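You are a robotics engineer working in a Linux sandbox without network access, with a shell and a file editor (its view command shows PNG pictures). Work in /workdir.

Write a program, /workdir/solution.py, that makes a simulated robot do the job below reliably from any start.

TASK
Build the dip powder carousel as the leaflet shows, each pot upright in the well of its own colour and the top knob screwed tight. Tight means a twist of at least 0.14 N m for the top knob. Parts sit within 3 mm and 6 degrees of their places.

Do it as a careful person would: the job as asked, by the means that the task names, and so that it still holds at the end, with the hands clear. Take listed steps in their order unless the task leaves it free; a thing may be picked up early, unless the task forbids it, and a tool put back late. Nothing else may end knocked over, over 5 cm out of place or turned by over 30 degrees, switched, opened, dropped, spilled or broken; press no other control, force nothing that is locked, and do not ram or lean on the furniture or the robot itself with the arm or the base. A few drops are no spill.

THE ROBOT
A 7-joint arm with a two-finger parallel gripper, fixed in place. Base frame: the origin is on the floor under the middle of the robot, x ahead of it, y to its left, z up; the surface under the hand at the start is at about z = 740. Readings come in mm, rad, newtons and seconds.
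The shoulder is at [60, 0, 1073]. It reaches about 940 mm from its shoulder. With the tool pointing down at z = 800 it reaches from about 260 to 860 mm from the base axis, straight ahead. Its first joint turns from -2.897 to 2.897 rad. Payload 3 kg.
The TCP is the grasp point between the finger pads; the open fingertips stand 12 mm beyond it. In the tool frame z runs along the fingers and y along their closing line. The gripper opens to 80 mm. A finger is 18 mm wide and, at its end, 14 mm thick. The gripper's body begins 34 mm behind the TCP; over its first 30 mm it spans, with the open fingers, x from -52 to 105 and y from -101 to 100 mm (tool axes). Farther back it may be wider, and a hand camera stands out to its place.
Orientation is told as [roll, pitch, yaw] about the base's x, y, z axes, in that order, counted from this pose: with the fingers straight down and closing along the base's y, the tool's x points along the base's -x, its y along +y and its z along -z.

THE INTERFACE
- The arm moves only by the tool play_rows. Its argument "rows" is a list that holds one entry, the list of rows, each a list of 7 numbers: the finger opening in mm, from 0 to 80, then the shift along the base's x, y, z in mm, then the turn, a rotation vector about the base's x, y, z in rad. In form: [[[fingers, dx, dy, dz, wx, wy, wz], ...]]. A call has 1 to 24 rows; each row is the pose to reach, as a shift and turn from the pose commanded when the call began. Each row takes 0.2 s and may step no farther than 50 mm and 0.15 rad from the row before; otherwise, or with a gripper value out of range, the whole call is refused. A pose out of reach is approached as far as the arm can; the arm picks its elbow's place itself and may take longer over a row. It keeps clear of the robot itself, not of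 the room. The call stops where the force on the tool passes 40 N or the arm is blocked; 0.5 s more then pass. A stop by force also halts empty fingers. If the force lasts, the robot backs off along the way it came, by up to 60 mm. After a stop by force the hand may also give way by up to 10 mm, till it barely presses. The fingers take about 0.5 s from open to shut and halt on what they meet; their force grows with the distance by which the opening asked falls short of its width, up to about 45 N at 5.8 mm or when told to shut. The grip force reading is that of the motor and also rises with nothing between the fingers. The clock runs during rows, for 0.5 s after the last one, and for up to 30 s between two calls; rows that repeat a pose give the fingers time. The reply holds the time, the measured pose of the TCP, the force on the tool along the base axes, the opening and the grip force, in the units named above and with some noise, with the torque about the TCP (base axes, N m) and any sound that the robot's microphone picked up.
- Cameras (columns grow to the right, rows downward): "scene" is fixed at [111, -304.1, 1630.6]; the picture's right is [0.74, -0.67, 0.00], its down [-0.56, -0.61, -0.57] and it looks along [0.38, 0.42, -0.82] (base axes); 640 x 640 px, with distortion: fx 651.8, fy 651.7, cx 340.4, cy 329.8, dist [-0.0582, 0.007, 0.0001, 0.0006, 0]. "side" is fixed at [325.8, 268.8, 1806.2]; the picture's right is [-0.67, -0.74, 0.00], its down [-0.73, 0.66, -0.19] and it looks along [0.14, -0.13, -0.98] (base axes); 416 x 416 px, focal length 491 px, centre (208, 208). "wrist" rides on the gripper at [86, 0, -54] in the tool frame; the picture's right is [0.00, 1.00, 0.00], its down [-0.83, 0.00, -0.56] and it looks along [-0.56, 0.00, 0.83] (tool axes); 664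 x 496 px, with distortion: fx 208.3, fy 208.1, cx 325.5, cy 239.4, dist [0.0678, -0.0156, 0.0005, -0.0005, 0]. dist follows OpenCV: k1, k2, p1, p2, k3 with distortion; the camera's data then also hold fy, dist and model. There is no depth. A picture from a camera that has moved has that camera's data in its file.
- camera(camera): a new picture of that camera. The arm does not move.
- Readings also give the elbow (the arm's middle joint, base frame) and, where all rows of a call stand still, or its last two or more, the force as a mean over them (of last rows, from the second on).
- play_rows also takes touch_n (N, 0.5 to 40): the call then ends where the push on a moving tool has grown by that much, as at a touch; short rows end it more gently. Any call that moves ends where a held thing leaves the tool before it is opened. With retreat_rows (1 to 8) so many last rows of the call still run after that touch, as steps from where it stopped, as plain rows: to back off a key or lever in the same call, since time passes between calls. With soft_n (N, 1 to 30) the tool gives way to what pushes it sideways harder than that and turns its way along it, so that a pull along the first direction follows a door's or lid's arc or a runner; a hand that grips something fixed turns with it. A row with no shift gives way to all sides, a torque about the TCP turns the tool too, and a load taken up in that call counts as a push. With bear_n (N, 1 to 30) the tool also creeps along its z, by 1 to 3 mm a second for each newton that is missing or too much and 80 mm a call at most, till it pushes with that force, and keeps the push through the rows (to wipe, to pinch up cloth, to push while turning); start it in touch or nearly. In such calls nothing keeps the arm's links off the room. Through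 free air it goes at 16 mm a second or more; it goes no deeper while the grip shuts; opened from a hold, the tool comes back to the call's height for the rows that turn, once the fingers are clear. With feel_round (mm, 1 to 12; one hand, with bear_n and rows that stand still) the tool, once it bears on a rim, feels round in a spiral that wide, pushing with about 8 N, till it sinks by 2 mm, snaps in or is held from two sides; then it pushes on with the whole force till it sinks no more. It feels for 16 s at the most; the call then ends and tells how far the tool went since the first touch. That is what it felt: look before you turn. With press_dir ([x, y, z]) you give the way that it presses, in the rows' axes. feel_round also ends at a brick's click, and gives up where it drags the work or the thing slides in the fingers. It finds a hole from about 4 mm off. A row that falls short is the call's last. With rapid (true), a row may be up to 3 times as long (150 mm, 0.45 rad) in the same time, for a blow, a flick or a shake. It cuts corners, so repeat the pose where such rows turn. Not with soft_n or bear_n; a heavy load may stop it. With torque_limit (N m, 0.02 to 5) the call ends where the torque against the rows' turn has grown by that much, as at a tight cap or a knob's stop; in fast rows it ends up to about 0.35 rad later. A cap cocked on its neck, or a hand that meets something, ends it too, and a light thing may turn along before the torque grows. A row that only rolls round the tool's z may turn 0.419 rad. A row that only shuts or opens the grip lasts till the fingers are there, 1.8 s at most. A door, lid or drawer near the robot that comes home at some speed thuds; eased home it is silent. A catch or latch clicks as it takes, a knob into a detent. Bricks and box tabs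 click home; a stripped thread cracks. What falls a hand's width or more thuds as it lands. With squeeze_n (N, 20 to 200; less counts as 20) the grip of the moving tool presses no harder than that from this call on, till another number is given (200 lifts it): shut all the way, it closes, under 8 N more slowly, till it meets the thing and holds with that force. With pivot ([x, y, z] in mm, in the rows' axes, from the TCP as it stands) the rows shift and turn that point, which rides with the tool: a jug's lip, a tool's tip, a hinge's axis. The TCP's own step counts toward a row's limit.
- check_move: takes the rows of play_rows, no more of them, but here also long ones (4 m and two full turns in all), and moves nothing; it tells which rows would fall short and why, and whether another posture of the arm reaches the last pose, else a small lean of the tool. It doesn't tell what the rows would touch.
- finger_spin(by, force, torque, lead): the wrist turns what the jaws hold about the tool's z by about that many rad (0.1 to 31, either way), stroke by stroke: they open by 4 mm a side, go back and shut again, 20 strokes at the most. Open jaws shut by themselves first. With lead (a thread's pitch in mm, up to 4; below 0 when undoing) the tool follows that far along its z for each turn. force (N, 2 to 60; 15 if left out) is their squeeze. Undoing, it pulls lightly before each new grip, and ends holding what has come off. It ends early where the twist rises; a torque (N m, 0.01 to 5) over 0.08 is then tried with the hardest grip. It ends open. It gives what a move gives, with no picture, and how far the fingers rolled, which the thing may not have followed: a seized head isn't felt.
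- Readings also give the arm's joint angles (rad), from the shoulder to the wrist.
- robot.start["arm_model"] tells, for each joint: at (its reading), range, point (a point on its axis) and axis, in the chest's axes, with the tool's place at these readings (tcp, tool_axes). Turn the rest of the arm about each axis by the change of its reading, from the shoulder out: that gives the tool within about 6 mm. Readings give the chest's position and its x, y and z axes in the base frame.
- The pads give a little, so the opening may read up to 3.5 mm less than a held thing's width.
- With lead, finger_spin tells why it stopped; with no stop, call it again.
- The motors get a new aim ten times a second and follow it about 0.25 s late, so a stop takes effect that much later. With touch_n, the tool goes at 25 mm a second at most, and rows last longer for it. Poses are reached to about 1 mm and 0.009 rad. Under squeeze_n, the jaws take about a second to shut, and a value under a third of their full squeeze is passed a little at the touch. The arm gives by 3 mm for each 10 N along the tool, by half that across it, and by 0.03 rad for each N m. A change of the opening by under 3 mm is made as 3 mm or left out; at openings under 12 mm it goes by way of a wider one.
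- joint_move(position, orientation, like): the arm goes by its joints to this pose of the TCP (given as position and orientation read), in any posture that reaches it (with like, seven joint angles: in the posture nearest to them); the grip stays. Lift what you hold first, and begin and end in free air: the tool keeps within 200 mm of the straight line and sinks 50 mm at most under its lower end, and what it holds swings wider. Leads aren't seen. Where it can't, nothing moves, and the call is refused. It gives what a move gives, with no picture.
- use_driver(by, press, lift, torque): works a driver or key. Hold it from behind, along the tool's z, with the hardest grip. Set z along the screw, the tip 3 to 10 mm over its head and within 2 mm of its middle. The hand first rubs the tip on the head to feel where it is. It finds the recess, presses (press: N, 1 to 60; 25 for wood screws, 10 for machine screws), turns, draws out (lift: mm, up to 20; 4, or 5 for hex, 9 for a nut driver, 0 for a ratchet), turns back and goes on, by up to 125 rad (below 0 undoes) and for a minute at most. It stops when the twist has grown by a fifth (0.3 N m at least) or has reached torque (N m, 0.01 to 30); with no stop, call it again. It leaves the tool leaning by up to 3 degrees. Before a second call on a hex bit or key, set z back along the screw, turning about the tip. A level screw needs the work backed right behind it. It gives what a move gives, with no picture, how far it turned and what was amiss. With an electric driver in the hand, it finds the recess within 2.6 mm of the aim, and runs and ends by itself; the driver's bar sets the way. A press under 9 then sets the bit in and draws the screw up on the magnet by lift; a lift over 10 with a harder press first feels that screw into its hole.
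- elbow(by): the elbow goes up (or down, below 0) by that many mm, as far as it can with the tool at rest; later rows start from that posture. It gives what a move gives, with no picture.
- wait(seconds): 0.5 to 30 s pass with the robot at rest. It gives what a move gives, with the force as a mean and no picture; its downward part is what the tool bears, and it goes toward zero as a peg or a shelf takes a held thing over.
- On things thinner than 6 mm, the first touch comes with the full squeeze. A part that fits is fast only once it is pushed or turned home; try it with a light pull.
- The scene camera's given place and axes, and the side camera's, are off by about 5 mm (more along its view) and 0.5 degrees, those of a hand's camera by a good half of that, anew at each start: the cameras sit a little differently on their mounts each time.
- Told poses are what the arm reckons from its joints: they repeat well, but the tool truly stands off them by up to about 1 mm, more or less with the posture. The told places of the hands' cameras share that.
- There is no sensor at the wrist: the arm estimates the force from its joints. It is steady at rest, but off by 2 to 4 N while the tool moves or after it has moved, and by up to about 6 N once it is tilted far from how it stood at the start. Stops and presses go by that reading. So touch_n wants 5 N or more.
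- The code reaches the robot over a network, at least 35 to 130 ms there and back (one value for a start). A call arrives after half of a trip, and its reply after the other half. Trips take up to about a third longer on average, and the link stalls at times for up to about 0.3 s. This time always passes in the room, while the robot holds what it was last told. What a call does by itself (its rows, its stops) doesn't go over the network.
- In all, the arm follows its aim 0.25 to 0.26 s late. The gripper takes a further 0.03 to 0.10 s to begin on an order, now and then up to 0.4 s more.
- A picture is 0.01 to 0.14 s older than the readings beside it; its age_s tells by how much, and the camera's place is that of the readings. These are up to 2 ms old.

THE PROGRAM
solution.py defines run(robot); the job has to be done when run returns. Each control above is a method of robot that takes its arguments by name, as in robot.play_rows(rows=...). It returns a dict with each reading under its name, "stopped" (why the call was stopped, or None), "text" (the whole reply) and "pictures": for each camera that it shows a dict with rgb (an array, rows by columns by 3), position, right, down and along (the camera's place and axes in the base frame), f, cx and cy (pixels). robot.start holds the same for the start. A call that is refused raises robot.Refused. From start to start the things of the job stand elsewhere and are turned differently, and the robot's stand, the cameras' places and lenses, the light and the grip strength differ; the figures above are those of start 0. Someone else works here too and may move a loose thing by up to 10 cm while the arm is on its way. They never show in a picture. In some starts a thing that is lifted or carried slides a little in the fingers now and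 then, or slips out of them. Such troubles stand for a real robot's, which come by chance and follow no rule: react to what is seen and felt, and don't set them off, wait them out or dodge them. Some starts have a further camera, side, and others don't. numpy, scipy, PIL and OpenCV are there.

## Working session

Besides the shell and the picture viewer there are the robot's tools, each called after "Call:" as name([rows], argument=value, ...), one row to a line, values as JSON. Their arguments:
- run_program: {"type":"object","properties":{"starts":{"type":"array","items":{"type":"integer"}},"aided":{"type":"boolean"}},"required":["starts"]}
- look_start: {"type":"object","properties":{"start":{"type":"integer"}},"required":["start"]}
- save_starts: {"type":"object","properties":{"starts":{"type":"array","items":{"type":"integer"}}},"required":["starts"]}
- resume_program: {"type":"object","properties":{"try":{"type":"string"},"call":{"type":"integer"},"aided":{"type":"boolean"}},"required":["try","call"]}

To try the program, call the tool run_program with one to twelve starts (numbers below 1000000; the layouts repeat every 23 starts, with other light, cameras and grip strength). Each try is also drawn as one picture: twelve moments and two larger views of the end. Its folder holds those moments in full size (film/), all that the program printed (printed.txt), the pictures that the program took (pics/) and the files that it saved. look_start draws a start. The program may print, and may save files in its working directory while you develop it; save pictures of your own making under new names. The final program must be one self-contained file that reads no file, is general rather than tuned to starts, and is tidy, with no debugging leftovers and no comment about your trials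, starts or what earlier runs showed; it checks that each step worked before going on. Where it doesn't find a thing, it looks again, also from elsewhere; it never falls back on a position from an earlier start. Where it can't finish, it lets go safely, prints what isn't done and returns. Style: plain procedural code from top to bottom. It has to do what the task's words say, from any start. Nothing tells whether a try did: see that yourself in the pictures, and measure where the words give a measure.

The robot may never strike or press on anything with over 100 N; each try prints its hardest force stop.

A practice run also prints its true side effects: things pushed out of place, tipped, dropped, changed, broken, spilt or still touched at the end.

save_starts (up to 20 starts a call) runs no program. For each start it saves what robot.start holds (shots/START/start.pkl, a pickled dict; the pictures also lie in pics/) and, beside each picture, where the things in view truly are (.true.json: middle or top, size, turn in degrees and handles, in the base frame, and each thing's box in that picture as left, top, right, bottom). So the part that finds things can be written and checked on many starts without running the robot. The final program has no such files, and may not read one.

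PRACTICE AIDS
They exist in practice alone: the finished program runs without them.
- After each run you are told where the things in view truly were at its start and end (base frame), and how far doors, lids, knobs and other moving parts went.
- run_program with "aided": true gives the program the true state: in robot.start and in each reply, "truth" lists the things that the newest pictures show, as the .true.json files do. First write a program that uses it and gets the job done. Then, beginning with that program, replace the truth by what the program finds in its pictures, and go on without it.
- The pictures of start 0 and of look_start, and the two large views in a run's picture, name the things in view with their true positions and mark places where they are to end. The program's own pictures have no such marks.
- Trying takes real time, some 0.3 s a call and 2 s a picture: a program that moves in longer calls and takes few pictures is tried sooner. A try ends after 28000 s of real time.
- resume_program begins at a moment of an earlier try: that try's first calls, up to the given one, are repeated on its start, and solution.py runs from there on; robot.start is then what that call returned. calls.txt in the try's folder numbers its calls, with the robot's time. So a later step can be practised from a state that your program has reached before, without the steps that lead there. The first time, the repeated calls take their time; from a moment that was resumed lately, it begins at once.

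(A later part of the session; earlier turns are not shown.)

```bash
cd /workdir && ls && wc -l src/*.py dev.py && cat mk.sh && cat src/a_head.py src/b_vision.py
```

```text
dev.py
dev_collect.py
lib0.py
lib1.py
lib2.py
mk.sh
off.py
pics
runs
shots
solution.py
src
start0
t1.py
t2.py
t3.py
t4.py
t5.py
t6.py
t7.py
t8.py
tmp
tools.py
vis0.py
  118 src/a_head.py
  172 src/b_vision.py
  200 src/c_find.py
  146 src/d_move.py
  430 src/e_job.py
   39 dev.py
 1105 total
cat src/[a-e]_*.py dev.py > solution.py
"""Build the dip powder carousel. Lengths are in mm, angles in rad, forces in N.

A thing's pose is the middle of its top face and its turn. A hand pose is the
place of the TCP and the turn from the pose with the fingers straight down.
"""
from copy import copy
from types import SimpleNamespace

import cv2
import numpy as np
from scipy.ndimage import gaussian_filter1d, maximum_filter
from scipy.optimize import least_squares, linear_sum_assignment
from scipy.spatial.transform import Rotation

UP = np.array([0.0, 0.0, 1.0])
FLAT = np.array([1.0, 1.0, 0.0])
TOOL_DOWN = np.diag([-1.0, 1.0, -1.0])
SHOULDER = np.array([60.0, 0.0, 1073.0])
TABLE, MAT = 740.0, 746.0

# Radius and height of each kind of part.
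SIZE = {"foot": (70, 124), "turntable": (82, 32), "pot": (20, 34), "sleeve": (11, 28), "knob": (15, 20)}
# Heights of the parts' tops in the finished carousel.
SEATED = {"foot": 864.0, "white turntable": 792.0, "sleeve": 820.0, "teal turntable": 852.0, "knob": 873.0}
WELL_CIRCLE, WELL_FLOOR, WELL_WALL = 57.0, 27.0, 9.0
LEAFLET_WIDTH, LEAFLET_SLOPE = 420.0, np.radians(60)

# The leaflet's order, which also runs clockwise round each turntable.
WELLS = {"white turntable": ["purple", "blue", "green", "yellow", "orange", "red"],
         "teal turntable": ["black", "grey", "brown", "beige", "pink", "white"]}
# Colours as fractions of the white of a lid.
WOOD = np.array([0.733, 0.614, 0.471])
COLOURS = {"purple": (0.53, 0.33, 0.72), "blue": (0.26, 0.39, 0.81), "green": (0.29, 0.65, 0.33),
           "yellow": (1.01, 0.87, 0.24), "orange": (1.03, 0.52, 0.24), "red": (0.84, 0.24, 0.27),
           "black": (0.18, 0.18, 0.18), "grey": (0.51, 0.53, 0.55), "brown": (0.40, 0.26, 0.18),
           "beige": (0.83, 0.67, 0.51), "pink": (0.94, 0.59, 0.72), "white": (1.0, 1.0, 1.0)}

# How each kind is gripped: depth of the TCP under its top, finger opening before and during the grip,
# the width that the fingers then read, and the most force. The pots break in a hard grip.
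GRIP = {"turntable": SimpleNamespace(depth=3, open=46, shut=0, width=25.4, force=200),
        "pot": SimpleNamespace(depth=7, open=50, shut=35.5, width=38.6, force=20),
        "sleeve": SimpleNamespace(depth=3, open=44, shut=0, width=21.0, force=200),
        "knob": SimpleNamespace(depth=3, open=50, shut=0, width=28.8, force=200)}
RELEASE_OPENING = 45
CLEAR_HEIGHT = 915.0
# How far a measurement may take each kind from its known pose: x, y, z and the turns about them.
PLAY = {"foot": (8, 8, 0.3, 0.002, 0.002, 0.001), "turntable": (8, 8, 1, 0.01, 0.01, 0.1),
        "pot": (6, 6, 2, 0.1, 0.1, 0.001), "sleeve": (6, 6, 0.3, 0.01, 0.01, 0.001)}

arm = SimpleNamespace()
scene = SimpleNamespace()


# ---------------------------------------------------------------- geometry

def unit(angle):
    return np.stack([np.cos(angle), np.sin(angle), np.zeros_like(angle, float)], -1)


def wrap(angle):
    return (angle + np.pi) % (2 * np.pi) - np.pi


def span(vector):
    """Length as seen from above."""
    return np.hypot(vector[..., 0], vector[..., 1])


def bearing(point, origin=SHOULDER):
    return np.arctan2(point[1] - origin[1], point[0] - origin[0])


def at_height(place, height):
    return place * FLAT + height * UP


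def circle(count):
    return unit(np.arange(count) * 2 * np.pi / count)


def turned(heading, lean=0.0):
    """A turn about the vertical; with a lean, the hand's camera side goes down."""
    return Rotation.from_euler("xyz", [0, -lean, heading])


def heading_of(turn):
    _, _, z, w = turn.as_quat()
    return wrap(2 * np.arctan2(z, w))


def tilt_of(turn):
    return np.arccos(np.clip(turn.apply(UP)[2], -1, 1))


def new_thing(name, top, yaw=0.0):
    return SimpleNamespace(name=name, kind=name.split()[-1], top=np.array(top, float), turn=turned(yaw), filled=[])


def well(turntable, colour):
    """The middle of a well's floor."""
    angle = -WELLS[turntable.name].index(colour) * np.pi / 3
    return turntable.top + turntable.turn.apply(WELL_CIRCLE * unit(angle) - WELL_FLOOR * UP)


def solids(things):
    """Upright cylinders round these things, as rows of x, y, top, radius, height."""
    rows = []
    for thing in things:
        radius, height = SIZE[thing.kind]
        if thing.kind == "foot":
            rows += [[*thing.top, 4.5, height], [*thing.top - 104 * UP, 20, 20], [*thing.top - 110 * UP, radius, 14]]
        elif thing.kind == "turntable":
            rows += [[*thing.top, 13, height], [*thing.top - 18 * UP, radius, 14]]
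            rows += [[*well(thing, colour) + 34 * UP, *SIZE["pot"]] for colour in thing.filled]
        else:
            rise = radius * np.sin(tilt_of(thing.turn))
            rows.append([*thing.top + rise * UP, radius, height + 2 * rise])
    return np.array(rows).reshape(-1, 5)


# ---------------------------------------------------------------- pictures

def make_view(picture):
    """A picture of the hand camera with all that is needed to interpret it."""
    u, _, v = np.linalg.svd(np.array([picture["right"], picture["down"], picture["along"]], float))
    return SimpleNamespace(
        rgb=picture["rgb"].astype(np.float32) / scene.white, eye=np.array(picture["position"], float), axes=u @ v,
        focal=np.array([picture["f"], picture.get("fy", picture["f"])]), middle=np.array([picture["cx"], picture["cy"]]),
        dist=picture.get("dist", [0] * 5), tcp=arm.place, tool=arm.turn.as_matrix() @ TOOL_DOWN,
        opening=arm.reading["gripper_width"], held=solids([held_thing()] if arm.held else []))


def balance(views):
    """Scale the colours so that the table's wood looks the same in any light."""
    pixels = np.concatenate([view.rgb[:300:4, ::4].reshape(-1, 3) for view in views])
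    red, green, blue = pixels.T
    wooden = (red > 1.3 * blue) & (green > 1.12 * blue) & (red > 1.05 * green) & (red < 1.4 * green)
    gain = (np.median(pixels[wooden], 0) / WOOD).astype(np.float32)
    scene.white = scene.white * gain
    for view in views:
        view.rgb /= gain


def project(view, points, mount=None):
    """Pixels of points, allowing for the camera's shift and turn on its mount."""
    mount = scene.mount if mount is None else mount
    local = ((points - view.eye) @ view.axes.T - mount[:3]) @ Rotation.from_rotvec(mount[3:]).as_matrix()
    x, y = (local[..., i] / np.maximum(local[..., 2], 1) for i in (0, 1))
    k1, k2, p1, p2, k3 = view.dist
    r2 = np.minimum(x * x + y * y, 4.5)
    gain = 1 + r2 * (k1 + r2 * (k2 + r2 * k3))
    return view.middle + view.focal * np.stack([x * gain + 2 * p1 * x * y + p2 * (r2 + 2 * x * x),
                                                y * gain + 2 * p2 * x * y + p1 * (r2 + 2 * y * y)], -1)


def sample(view, pixels):
    grid = pixels.reshape(-1, pixels.shape[-2], 2).astype(np.float32)
    colours = cv2.remap(view.rgb, grid, None, cv2.INTER_CUBIC, borderMode=cv2.BORDER_REPLICATE)
    return np.maximum(colours.reshape(*pixels.shape[:-1], 3), 0.02)


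def in_sight(view, points, blocks=()):
    """Which points lie in the picture, hidden neither by the hand nor by the cylinders."""
    pixels = project(view, points)
    seen = np.all((pixels > 4) & (pixels < np.array(view.rgb.shape[1::-1]) - 5), -1)
    eye, rays = (view.eye - view.tcp) @ view.tool, (points - view.eye) @ view.tool
    share = (10 - eye[0]) / np.minimum(rays[..., 0], -1e-6)
    side, depth = (eye[i] + share * rays[..., i] for i in (1, 2))
    seen &= (share > 1) | (depth > 17) | ((depth > -22) & (abs(side) < view.opening / 2 * np.minimum(share, 0.8) / share.clip(0.8) - 2))
    rays = view.eye - points
    for *top, radius, height in [*view.held, *blocks]:
        offset = top - points
        low, high = (np.clip((offset[..., 2] - drop) / rays[..., 2], 0, 1) for drop in (height, 1.5))
        share = np.clip((offset * rays)[..., :2].sum(-1) / (span(rays) ** 2 + 1e-9), low, high)
        inside = (span(offset) < radius + 2) & (offset[..., 2] < height)
        seen &= inside | (high <= low) | (span(share[..., None] * rays - offset) > radius + 1)
    return seen


def hue(rgb):
    """Logarithms of red over green, of green over blue, and of the brightness."""
    red, green, blue = np.moveaxis(np.log(rgb), -1, 0)
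    return red - green, green - blue, (red + green + blue) / 3


# ---------------------------------------------------------------- measuring a known thing

def ring(middle, radius, contrast, wall=0.0):
    """Points of a round edge across which the colour mix `contrast` falls outward."""
    return np.array([[*middle + radius * out, *out, *contrast, wall] for out in circle(32)])


def lid_rings(middle, colour):
    inner = [] if colour == "white" else [ring(middle, 16.5, (-0.4, -0.4, -0.4))]
    return [ring(middle, 20, (0, 0, 1))] + inner


def outline(thing):
    """The edges by which a thing is measured, in its own frame."""
    if thing.kind == "pot":
        return np.concatenate(lid_rings(0 * UP, thing.name.split()[0]))
    if thing.kind == "foot":
        return np.concatenate([ring(-104 * UP, 20, (1.5, 0, -1.5)), ring(-116 * UP, 70, (-1, 0, 1))])
    if thing.kind == "sleeve":
        return ring(-1.0 * UP, 5.2, (-1, 0, 0))
    rings = []
    for colour in WELLS[thing.name]:
        floor = well(new_thing(thing.name, 0 * UP), colour)
        tint = np.array(COLOURS[colour]) - np.mean(COLOURS[colour])
        contrast = (1.3, -0.9, 0) if thing.name == "teal turntable" else tint / np.linalg.norm(tint)
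        rings += lid_rings(floor + 34 * UP, colour) if colour in thing.filled else [ring(floor + 0.7 * UP, 15.75, contrast, WELL_WALL)]
    return np.concatenate(rings)


def match_edges(view, thing, reach, blocks):
    """Search up to `reach` pixels across the thing's outline for the edges in a picture."""
    model = outline(thing)
    points, out = thing.top + thing.turn.apply(model[:, :3]), thing.turn.apply(model[:, 3:6])
    rays = view.eye - points
    over_wall = span(15.75 * out + rays * (model[:, 9] / rays[:, 2])[:, None]) < 20.5
    seen = over_wall & in_sight(view, points, blocks)
    match = SimpleNamespace(view=view, sought=seen.sum(), points=model[:0, :3], pixels=model[:0, :2], normals=model[:0, :2])
    if match.sought < 6:
        return match
    model, points, out = model[seen], points[seen], out[seen]
    pixels = project(view, points)
    along = project(view, points + np.cross(thing.turn.apply(UP), out) / 10) - pixels
    along /= np.linalg.norm(along, axis=1, keepdims=True)
    normals = along[:, ::-1] * [-1, 1]
    normals *= np.sign(((project(view, points + out / 10) - pixels) * normals).sum(1, keepdims=True))
    steps = np.arange(-reach - 2, reach + 2.1, 0.25)
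    lines = pixels[:, None] + steps[:, None] * normals[:, None]
    colours = sum(sample(view, lines + shift * along[:, None]) for shift in (-1, 0, 1)) / 3
    fall = -4 * gaussian_filter1d(np.einsum("nsc,nc->ns", colours, model[:, 6:9]), 2, axis=1, order=1)
    peaks = (fall >= np.roll(fall, 1, 1)) & (fall >= np.roll(fall, -1, 1)) & (abs(steps) <= reach) & (fall > 0.012)
    best = np.argmax(peaks * np.sqrt(abs(fall)) * np.exp(-0.5 * (steps / reach) ** 2), 1)
    found = peaks.any(1)
    before, at, after = (np.take_along_axis(fall, (best + k).clip(0)[:, None], 1)[:, 0] for k in (-1, 0, 1))
    shift = steps[best] + 0.125 * (before - after) / np.minimum(before - 2 * at + after, -1e-9)
    match.points, match.normals = model[found, :3], normals[found]
    match.pixels = (pixels + shift[:, None] * normals)[found]
    return match


def shifted(thing, change):
    thing = copy(thing)
    thing.top, thing.turn = thing.top + change[:3], Rotation.from_rotvec(change[3:]) * thing.turn
    return thing


def misfit(match, thing, mount=None):
    pixels = project(match.view, thing.top + match.points @ thing.turn.as_matrix().T, mount)
    return ((pixels - match.pixels) * match.normals).sum(1)


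def fit(thing, views, play, reaches=(5, 3, 2, 1.5)):
    """The pose that fits the pictures best, within about `play` (x, y, z and three turns) of the given one.

    The result's `support` is the share of its outline that lies on edges, `sought` the amount in sight.
    """
    change, play = np.zeros(6), np.array(play, float)
    slack = 2.5 if thing.filled else 1.0
    others = [other for other in scene.things.values() if other.name != thing.name and span(other.top - thing.top) > 25]
    others += [scene.things["foot"]] if thing.name in scene.done - {"foot"} else []
    for reach in np.maximum(reaches, 1.5 * slack):
        now = shifted(thing, change)
        matches = [match_edges(view, now, reach, solids(others + [now])) for view in views]

        def errors(share):
            moved = shifted(thing, share * play)
            misses = np.concatenate([misfit(match, moved) for match in matches]) * 3 / reach
            return np.r_[np.sign(misses) * np.sqrt(np.log1p(misses ** 2)), share]

        change = least_squares(errors, change / play, max_nfev=8).x * play
    thing = shifted(thing, change)
    thing.matches, thing.sought = matches, sum(match.sought for match in matches)
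    thing.support = sum((abs(misfit(match, thing)) < slack).sum() for match in matches) / max(thing.sought, 16)
    return thing


def solve_mount(turntable, matches):
    """The camera's shift and turn on its mount, from pictures of a turntable that lies flat."""
    play = np.array([3, 3, 3, 0.006, 0.006, 0.006, 10, 10, 0.3, 0.002, 0.002, 0.1])

    def errors(share):
        moved = shifted(turntable, (share * play)[6:])
        return np.concatenate([misfit(match, moved, (share * play)[:6]) for match in matches] + [share])

    result = least_squares(errors, np.zeros(12), loss="soft_l1")
    return result.x[:6] * play[:6], np.median(abs(result.fun))
```

```bash
cd /workdir && cat src/c_find.py src/d_move.py
```

```text
# ---------------------------------------------------------------- finding things

def ground(middle, half, step, height):
    """A level grid of points; rows run along x and columns along y."""
    ticks = np.arange(-half, half + 1, step)
    return np.stack(np.broadcast_arrays(middle[0] + ticks[:, None], middle[1] + ticks, height), -1)


def moved_by(image, offset):
    """The image as read `offset` cells farther on."""
    matrix = np.array([[1, 0, -offset[1]], [0, 1, -offset[0]]], np.float32)
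    return cv2.warpAffine(image.astype(np.float32), matrix, image.shape[::-1], borderMode=cv2.BORDER_REPLICATE)


def band_mean(image, inner, outer):
    """The mean round each cell between two radii, given in cells."""
    radii = span(ground(UP, int(outer) + 1, 1, 0))
    kernel = ((radii >= inner) & (radii <= outer)).astype(np.float32)
    return cv2.filter2D(image.astype(np.float32), -1, kernel / kernel.sum())


def summits(score, grid, least, apart):
    """Places and scores of the local maxima, best first."""
    tops = (score == maximum_filter(score, apart)) & (score > least)
    order = np.argsort(-score[tops])
    return list(zip(grid[tops][order], score[tops][order]))


def in_work_zone(points):
    return (span(points - SHOULDER) > 220) & (span(points - SHOULDER) < 960)


def pooled(views, grid, measure, blocks=()):
    """A measure of colour on a grid, averaged over the views that see each point, and their number."""
    seen = np.array([in_sight(view, grid, blocks) & (span(grid - view.eye) < 1.5 * (view.eye - grid)[..., 2]) for view in views])
    values = np.array([measure(*hue(sample(view, project(view, grid)))) for view in views])
    return (values * seen).sum(0) / np.maximum(seen.sum(0), 1), seen.sum(0)


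def is_pale(rg, gb, light):
    return (abs(rg - 0.03) < 0.1) & (abs(gb - 0.03) < 0.13) & (light > -1.2)


def is_plum(rg, gb, light):
    return (abs(rg - 0.11) < 0.11) & (abs(gb + 0.13) < 0.13) & (light < -0.7)


def is_copper(rg, gb, light):
    return np.clip((rg - 0.75 * gb - 0.03) / 0.05, 0, 1) * (abs(gb - 0.21) < 0.15) * (rg < 0.45) * (light > -1.6)


def nearest(views, place):
    return sorted(views, key=lambda view: span(view.eye - place) + 500 * ~in_sight(view, place))[:3]


def best_fit(guesses, views, play):
    fits = [fit(guess, nearest(views, guess.top), play, (8, 5, 3, 2, 1.5)) for guess in guesses]
    return max((thing for thing in fits if thing.support > 0.5), key=lambda thing: thing.support, default=None)


def find_foot(views, middle, half):
    grid = ground(middle, half, 4, TABLE + 10)
    share, _ = pooled(views, grid, is_plum)
    score = (band_mean(share, 0, 17) - band_mean(share, 19, 23)) * in_work_zone(grid)
    guesses = [new_thing("foot", place + 114 * UP) for place, _ in summits(score, grid, 0.15, 25)[:3]]
    return best_fit(guesses, views, [15, 15, 1, 0.005, 0.005, 0.005])


def find_turntable(model, views, middle, half):
    """Search for a turntable at the model's height by the six colours of its wells or their pots."""
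    spots = []
    for colour in WELLS[model.name]:
        grid = ground(middle, half, 4, well(model, colour)[2] + 34 * (colour in model.filled))
        wanted = hue(0.75 * np.array(COLOURS[colour]))
        share, _ = pooled(views, grid, lambda rg, gb, light: np.exp(
            -((rg - wanted[0]) / 0.25) ** 2 - ((gb - wanted[1]) / 0.25) ** 2 - ((light - wanted[2]) / 0.8) ** 2))
        spots.append(band_mean(share, 0, 3) - band_mean(share, 5, 7))
    yaws = np.arange(48) * np.pi / 24
    scores = np.array([sum(moved_by(spot, WELL_CIRCLE / 4 * unit(yaw - index * np.pi / 3)) for index, spot in enumerate(spots))
                       for yaw in yaws])
    guesses = []
    for place, score in summits(scores.max(0) * in_work_zone(grid), grid, 0.6, 9)[:3]:
        yaw = yaws[scores[:, np.all(grid == place, -1)].argmax()]
        guesses.append(new_thing(model.name, place * FLAT + model.top * UP, yaw))
        guesses[-1].filled = model.filled
    return best_fit(guesses, views, [15, 15, 2, 0.02, 0.02, 0.2])


def lid_places(view):
    """Where a picture shows a pale ring of a lid's size."""
    grid = ground(view.eye, int(1.3 * (view.eye[2] - TABLE)), 2, TABLE + 37)
    pale = np.log(sample(view, project(view, grid)).min(-1))
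    falls = [np.maximum(moved_by(pale, 8.3 * out), moved_by(pale, 9.5 * out)) - moved_by(pale, 12.5 * out) for out in circle(12)]
    score = np.sort(falls, axis=0)[1:5].mean(0) * in_sight(view, grid) * in_work_zone(grid)
    return summits(score, grid, 0.1, 13)


def colour_gaps(pot, views):
    """How far the lid is from each of the colours, in the picture with the least glare on it."""
    tints = []
    for view in views:
        disc, rim = (pot.top + pot.turn.apply(radius * circle(16)) for radius in (8, 18.2))
        if in_sight(view, rim).mean() > 0.7:
            disc, rim = (np.median(sample(view, project(view, points)), 0) for points in (disc, rim))
            tints.append(disc / rim.mean())
    if not tints:
        return dict.fromkeys(COLOURS, 9.0)
    tint = np.array(hue(min(tints, key=np.prod)))
    glares = np.array([0, 0.02, 0.05, 0.1, 0.2])[:, None]
    gaps = {}
    for name, colour in COLOURS.items():
        shown = np.stack(hue(((1 - glares) * np.array(colour) ** 2.2 + glares) ** (1 / 2.2)), -1)
        gaps[name] = (np.linalg.norm((shown - tint) * [1, 1, 0.4], axis=1) + glares[:, 0]).min()
    return gaps


def on_levels(thing):
    """The thing as it would stand on the table and on the mat."""
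    return [new_thing(thing.name, at_height(thing.top, level + SIZE[thing.kind][1])) for level in (TABLE, MAT)]


def find_pots(views, names):
    pots = []
    large = [thing for thing in scene.things.values() if thing.kind in ("turntable", "foot")]
    for place, _ in sorted(sum(map(lid_places, views), []), key=lambda summit: -summit[1])[:100]:
        if all(span(place - other.top) > (25 if other.kind == "pot" else 80) for other in pots + large):
            guess = new_thing("pot", place)
            if colour_gaps(guess, nearest(views, place))["white"] < 0.15:
                guess.name = "white pot"
            pot = best_fit(on_levels(guess), views, [8, 8, 4, 0.2, 0.2, 0.001])
            if pot and abs(pot.top[2] - TABLE - 37) < 9:
                pots.append(pot)
    gaps = np.array([[colour_gaps(pot, views)[name.split()[0]] for name in names] for pot in pots]).reshape(len(pots), len(names))
    named = []
    for row, column in zip(*linear_sum_assignment(np.minimum(gaps, 0.5))):
        pots[row].name, pots[row].gap = names[column], gaps[row, column]
        named += [pots[row]] if gaps[row, column] < 0.3 else []
    return named


def off_leaflet(points):
    """How far points lie in front of the leaflet or beside it."""
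    offset = points - scene.leaflet.foot
    in_front = offset[..., 2] * np.cos(LEAFLET_SLOPE) - offset @ scene.leaflet.away * np.sin(LEAFLET_SLOPE)
    return np.maximum(in_front, abs(offset @ np.cross(UP, scene.leaflet.away)) - LEAFLET_WIDTH / 2 - 15)


def copper_places(views, middle, half):
    """Where the tops of small copper things show, at about the height of `middle`."""
    grid = ground(middle, half, 2, middle[2])
    blocks = solids(thing for thing in scene.things.values() if thing.kind not in ("sleeve", "knob")) + [0, 0, 2, 1, 12]
    share, count = pooled(views, grid, is_copper, blocks)
    for x, y, _, radius, _ in blocks:
        share[span(grid - [x, y, 0]) < radius] = 0
    score = cv2.GaussianBlur(band_mean(share, 0, 6) - 1.3 * band_mean(share, 10, 14), (0, 0), 2)
    plain = in_work_zone(grid) & (off_leaflet(grid) > 20) & (count >= min(len(views), 2))
    return [place for place, _ in summits(score * plain, grid, 0.15, 15)]


def find_copper(views, middle, half):
    """The sleeve, told by its dark bore, and the knob."""
    found = {}
    for place in copper_places(views, at_height(middle, TABLE + 26), half)[:3]:
        sleeve = best_fit(on_levels(new_thing("sleeve", place)), views, PLAY["sleeve"])
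        thing = sleeve if sleeve and sleeve.support > 0.75 else new_thing("knob", at_height(place, MAT + 19))
        found.setdefault(thing.name, thing)
    return found.values()


def find_leaflet(views):
    """The middle of the leaflet's lower edge, and the direction in which it leans away."""
    grid = ground(SHOULDER + [400, 200, 0], 800, 5, TABLE)
    share, count = pooled(views, grid, is_pale, solids(scene.things.values()))
    best, leaflet = 0.3, None
    for angle in scene.middle + np.radians(np.arange(-70, 71, 2)):
        matrix = cv2.getRotationMatrix2D((160, 160), -np.degrees(angle), 1)
        paper = cv2.warpAffine(share.astype(np.float32), matrix, share.shape)
        strip, end = cv2.blur(paper, (int(LEAFLET_WIDTH / 5), 6)), cv2.blur(paper, (8, 6))
        score = moved_by(strip, (3, 0)) - moved_by(strip, (-3, 0))
        score -= (moved_by(end, (3, 47)) + moved_by(end, (3, -47))) / 4
        score[ground(0 * UP, 800, 5, 0)[..., 0] + (grid[160, 160] - SHOULDER) @ unit(angle) < 450] = 0
        if score.max() > best:
            cell = np.unravel_index(score.argmax(), score.shape)
            best = score.max()
            leaflet = SimpleNamespace(foot=grid[160, 160] + turned(angle).apply(grid[cell] - grid[160, 160]), away=unit(angle), score=best)
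    return leaflet


def measure(thing, views):
    """The thing as these pictures show it close to its known pose, or None if it is not there."""
    if thing.kind == "knob":
        places = [place for place in copper_places(views, thing.top - 2 * UP, 44) if span(place - thing.top) < 12]
        return new_thing("knob", places[0] + 2 * UP) if places else None
    found = best_fit([thing], views, PLAY[thing.kind])
    if found and thing.kind == "pot":
        gaps = colour_gaps(found, views)
        return found if gaps[thing.name.split()[0]] < min(gaps.values()) + 0.15 else None
    return found


# ---------------------------------------------------------------- moving

def require(condition, trouble):
    if not condition:
        raise RuntimeError(trouble)


def read(reply):
    """Take in the readings of a call; notice if a held thing is gone."""
    arm.reading, arm.place = reply, np.array(reply["position"], float)
    arm.turn = Rotation.from_euler("xyz", reply["orientation"])
    if arm.held and not grips(arm.held.kind):
        arm.held = None
        raise RuntimeError("it slipped out of the fingers")


def grips(kind):
    return abs(arm.reading["gripper_width"] - GRIP[kind].width) < 2.2 and arm.reading["grip_force"] > 4


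def held_thing():
    thing = copy(arm.held)
    thing.top, thing.turn = arm.place + arm.turn.apply(thing.top), arm.turn * thing.turn
    return thing


def look():
    return make_view(arm.robot.camera(camera="wrist")["pictures"]["wrist"])


def play(poses, **options):
    """Run through hand poses; False if something stopped the hand."""
    for first in range(0, len(poses), 24):
        rows = [[arm.opening, *(place - arm.place), *(turn * arm.turn.inv()).as_rotvec()] for place, turn in poses[first:first + 24]]
        read(arm.robot.play_rows(rows=[np.array(rows).tolist()], **options))
        require("out of reach" not in arm.reading["text"], "the arm fell short")
        if arm.reading["stopped"]:
            return False
    return True


def polar(place, turn, usual_twist):
    """A hand pose as bearing, distance, height, the wrist's twist and two tilts."""
    twist = wrap(heading_of(turn) - bearing(place) - usual_twist) + usual_twist
    tilts = (turned(-heading_of(turn)) * turn).as_rotvec()[:2]
    return np.r_[bearing(place), span(place - SHOULDER), place[2], twist, tilts]


def glide(place, turn, step=42, **options):
    """Move to a pose along an arc round the shoulder, so that the wrist stays within its range."""
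    start, end = polar(arm.place, arm.turn, -arm.reading["joint angles"][6]), polar(place, turn, 0.8)
    way = end - start
    length = np.linalg.norm([way[0] * max(start[1], end[1]), way[1], way[2]])
    count = int(max(length / step, (abs(way[0] + way[3]) + np.linalg.norm(way[4:])) / 0.12)) + 1
    poses = []
    for share in np.minimum(np.arange(1, count + 3) / count, 1):
        angle, distance, height, twist, *tilts = start + share * way
        poses.append((SHOULDER * FLAT + distance * unit(angle) + height * UP, turned(angle + twist) * Rotation.from_rotvec([*tilts, 0])))
    return play(poses, **options)


def settle(place, turn):
    for _ in range(2):
        if np.linalg.norm(place - arm.place) > 0.4 or (turn * arm.turn.inv()).magnitude() > 0.006:
            require(glide(place, turn, 3), "the hand is blocked")


def creep(place, turn, step=5):
    """Move slowly; False if the hand or its load touches something."""
    return glide(place, turn, step, touch_n=7)


def approach(place, turn):
    require(creep(place, turn), "something is in the way")
    settle(place, turn)


def rise():
    if arm.place[2] < CLEAR_HEIGHT - 5:
        require(glide(at_height(arm.place, CLEAR_HEIGHT), arm.turn, 20), "the hand is caught")


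def travel(place, turn):
    """Go to a pose above everything, swinging round at the smaller distance to keep off the leaflet."""
    rise()
    distances = span(arm.place - SHOULDER), span(place - SHOULDER)
    if max(distances) > 700 and abs(bearing(place) - bearing(arm.place)) > 0.2:
        inward = distances[0] > distances[1]
        corner = at_height(SHOULDER + min(*distances, 700) * unit(bearing(arm.place if inward else place)), max(arm.place[2], place[2]))
        require(glide(corner, arm.turn if inward else turn), "the way is blocked")
    require(glide(place, turn), "the way is blocked")
    if abs((arm.reading["elbow"] - SHOULDER) @ unit(bearing(place) + np.pi / 2)) > 70:
        read(arm.robot.elbow(by=100))


def set_fingers(opening, **options):
    arm.opening = opening
    play([(arm.place, arm.turn)] * 3, **options)


# ---------------------------------------------------------------- room for the hand

def reachable(place, turn):
    fingers = turn.apply(-UP)
    wrist = place - 210 * fingers - SHOULDER
    outward = wrist - (wrist @ fingers) * fingers
    in_range = -1.8 < polar(place, turn, 0.8)[3] < 3.35
    return in_range and span(place - SHOULDER) > 240 and np.linalg.norm(wrist - 88 * outward / np.linalg.norm(outward)) < 710


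def hand_points(opening):
    """Points on the hand's hull in the frame of its pose: fingers, body, the box on its back and the camera."""
    half = opening / 2
    boxes = [(-25, 25, 0, 102, 34, 100), (25, 56, 0, 35, 46, 90), (-105, -25, 0, 26, 37, 90), (-118, -105, 0, 26, 60, 90),
             (-9, 9, half, half + 14, -12, 7), (-10, 10, half + 3, half + 20, 12, 18), (-11, 11, half + 6, half + 26, 22, 34)]
    points = []
    for x0, x1, y0, y1, z0, z1 in boxes:
        xs, ys = (np.linspace(low, high, int((high - low) / 7) + 2) for low, high in ((x0, x1), (y0, y1)))
        points += [(x, side * y, z) for x in xs for y in ys for side in (-1, 1)
                   for z in (np.linspace(z0, z1, 4) if x in (x0, x1) or y == y1 else [z0])]
    return np.array(points)


def clearance(points, name):
    """The least distance of points from all things but the named one, the leaflet and the table."""
    blocks = solids(thing for thing in scene.things.values() if thing.name != name)
    beside = span(points[:, None] - blocks[:, :3]) - blocks[:, 3]
    gap = np.maximum(beside, points[:, None, 2] - blocks[:, 2]).min(initial=99)
    return min(gap, off_leaflet(points).min() - 10, 4 * (points[:, 2].min() - TABLE))


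def roomiest(poses, opening, name):
    """The reachable pose with the most room for the hand and its load at the least cost, or None."""
    hull = hand_points(opening)
    if arm.held and arm.held.kind != "pot":
        radius, height = SIZE[arm.held.kind]
        hull = np.r_[hull, arm.held.top + arm.held.turn.apply(radius * circle(48) + (8 - height) * UP)]
    best, best_worth = None, -np.inf
    for pose in sorted(poses, key=lambda pose: pose.cost):
        if 10 - pose.cost > best_worth and all(reachable(place, pose.turn) for place in (pose.place, at_height(pose.place, CLEAR_HEIGHT))):
            room = clearance(pose.place + pose.turn.apply(hull), name)
            if room > 1 and min(room, 10) - pose.cost > best_worth:
                best, best_worth = pose, min(room, 10) - pose.cost
    return best
```

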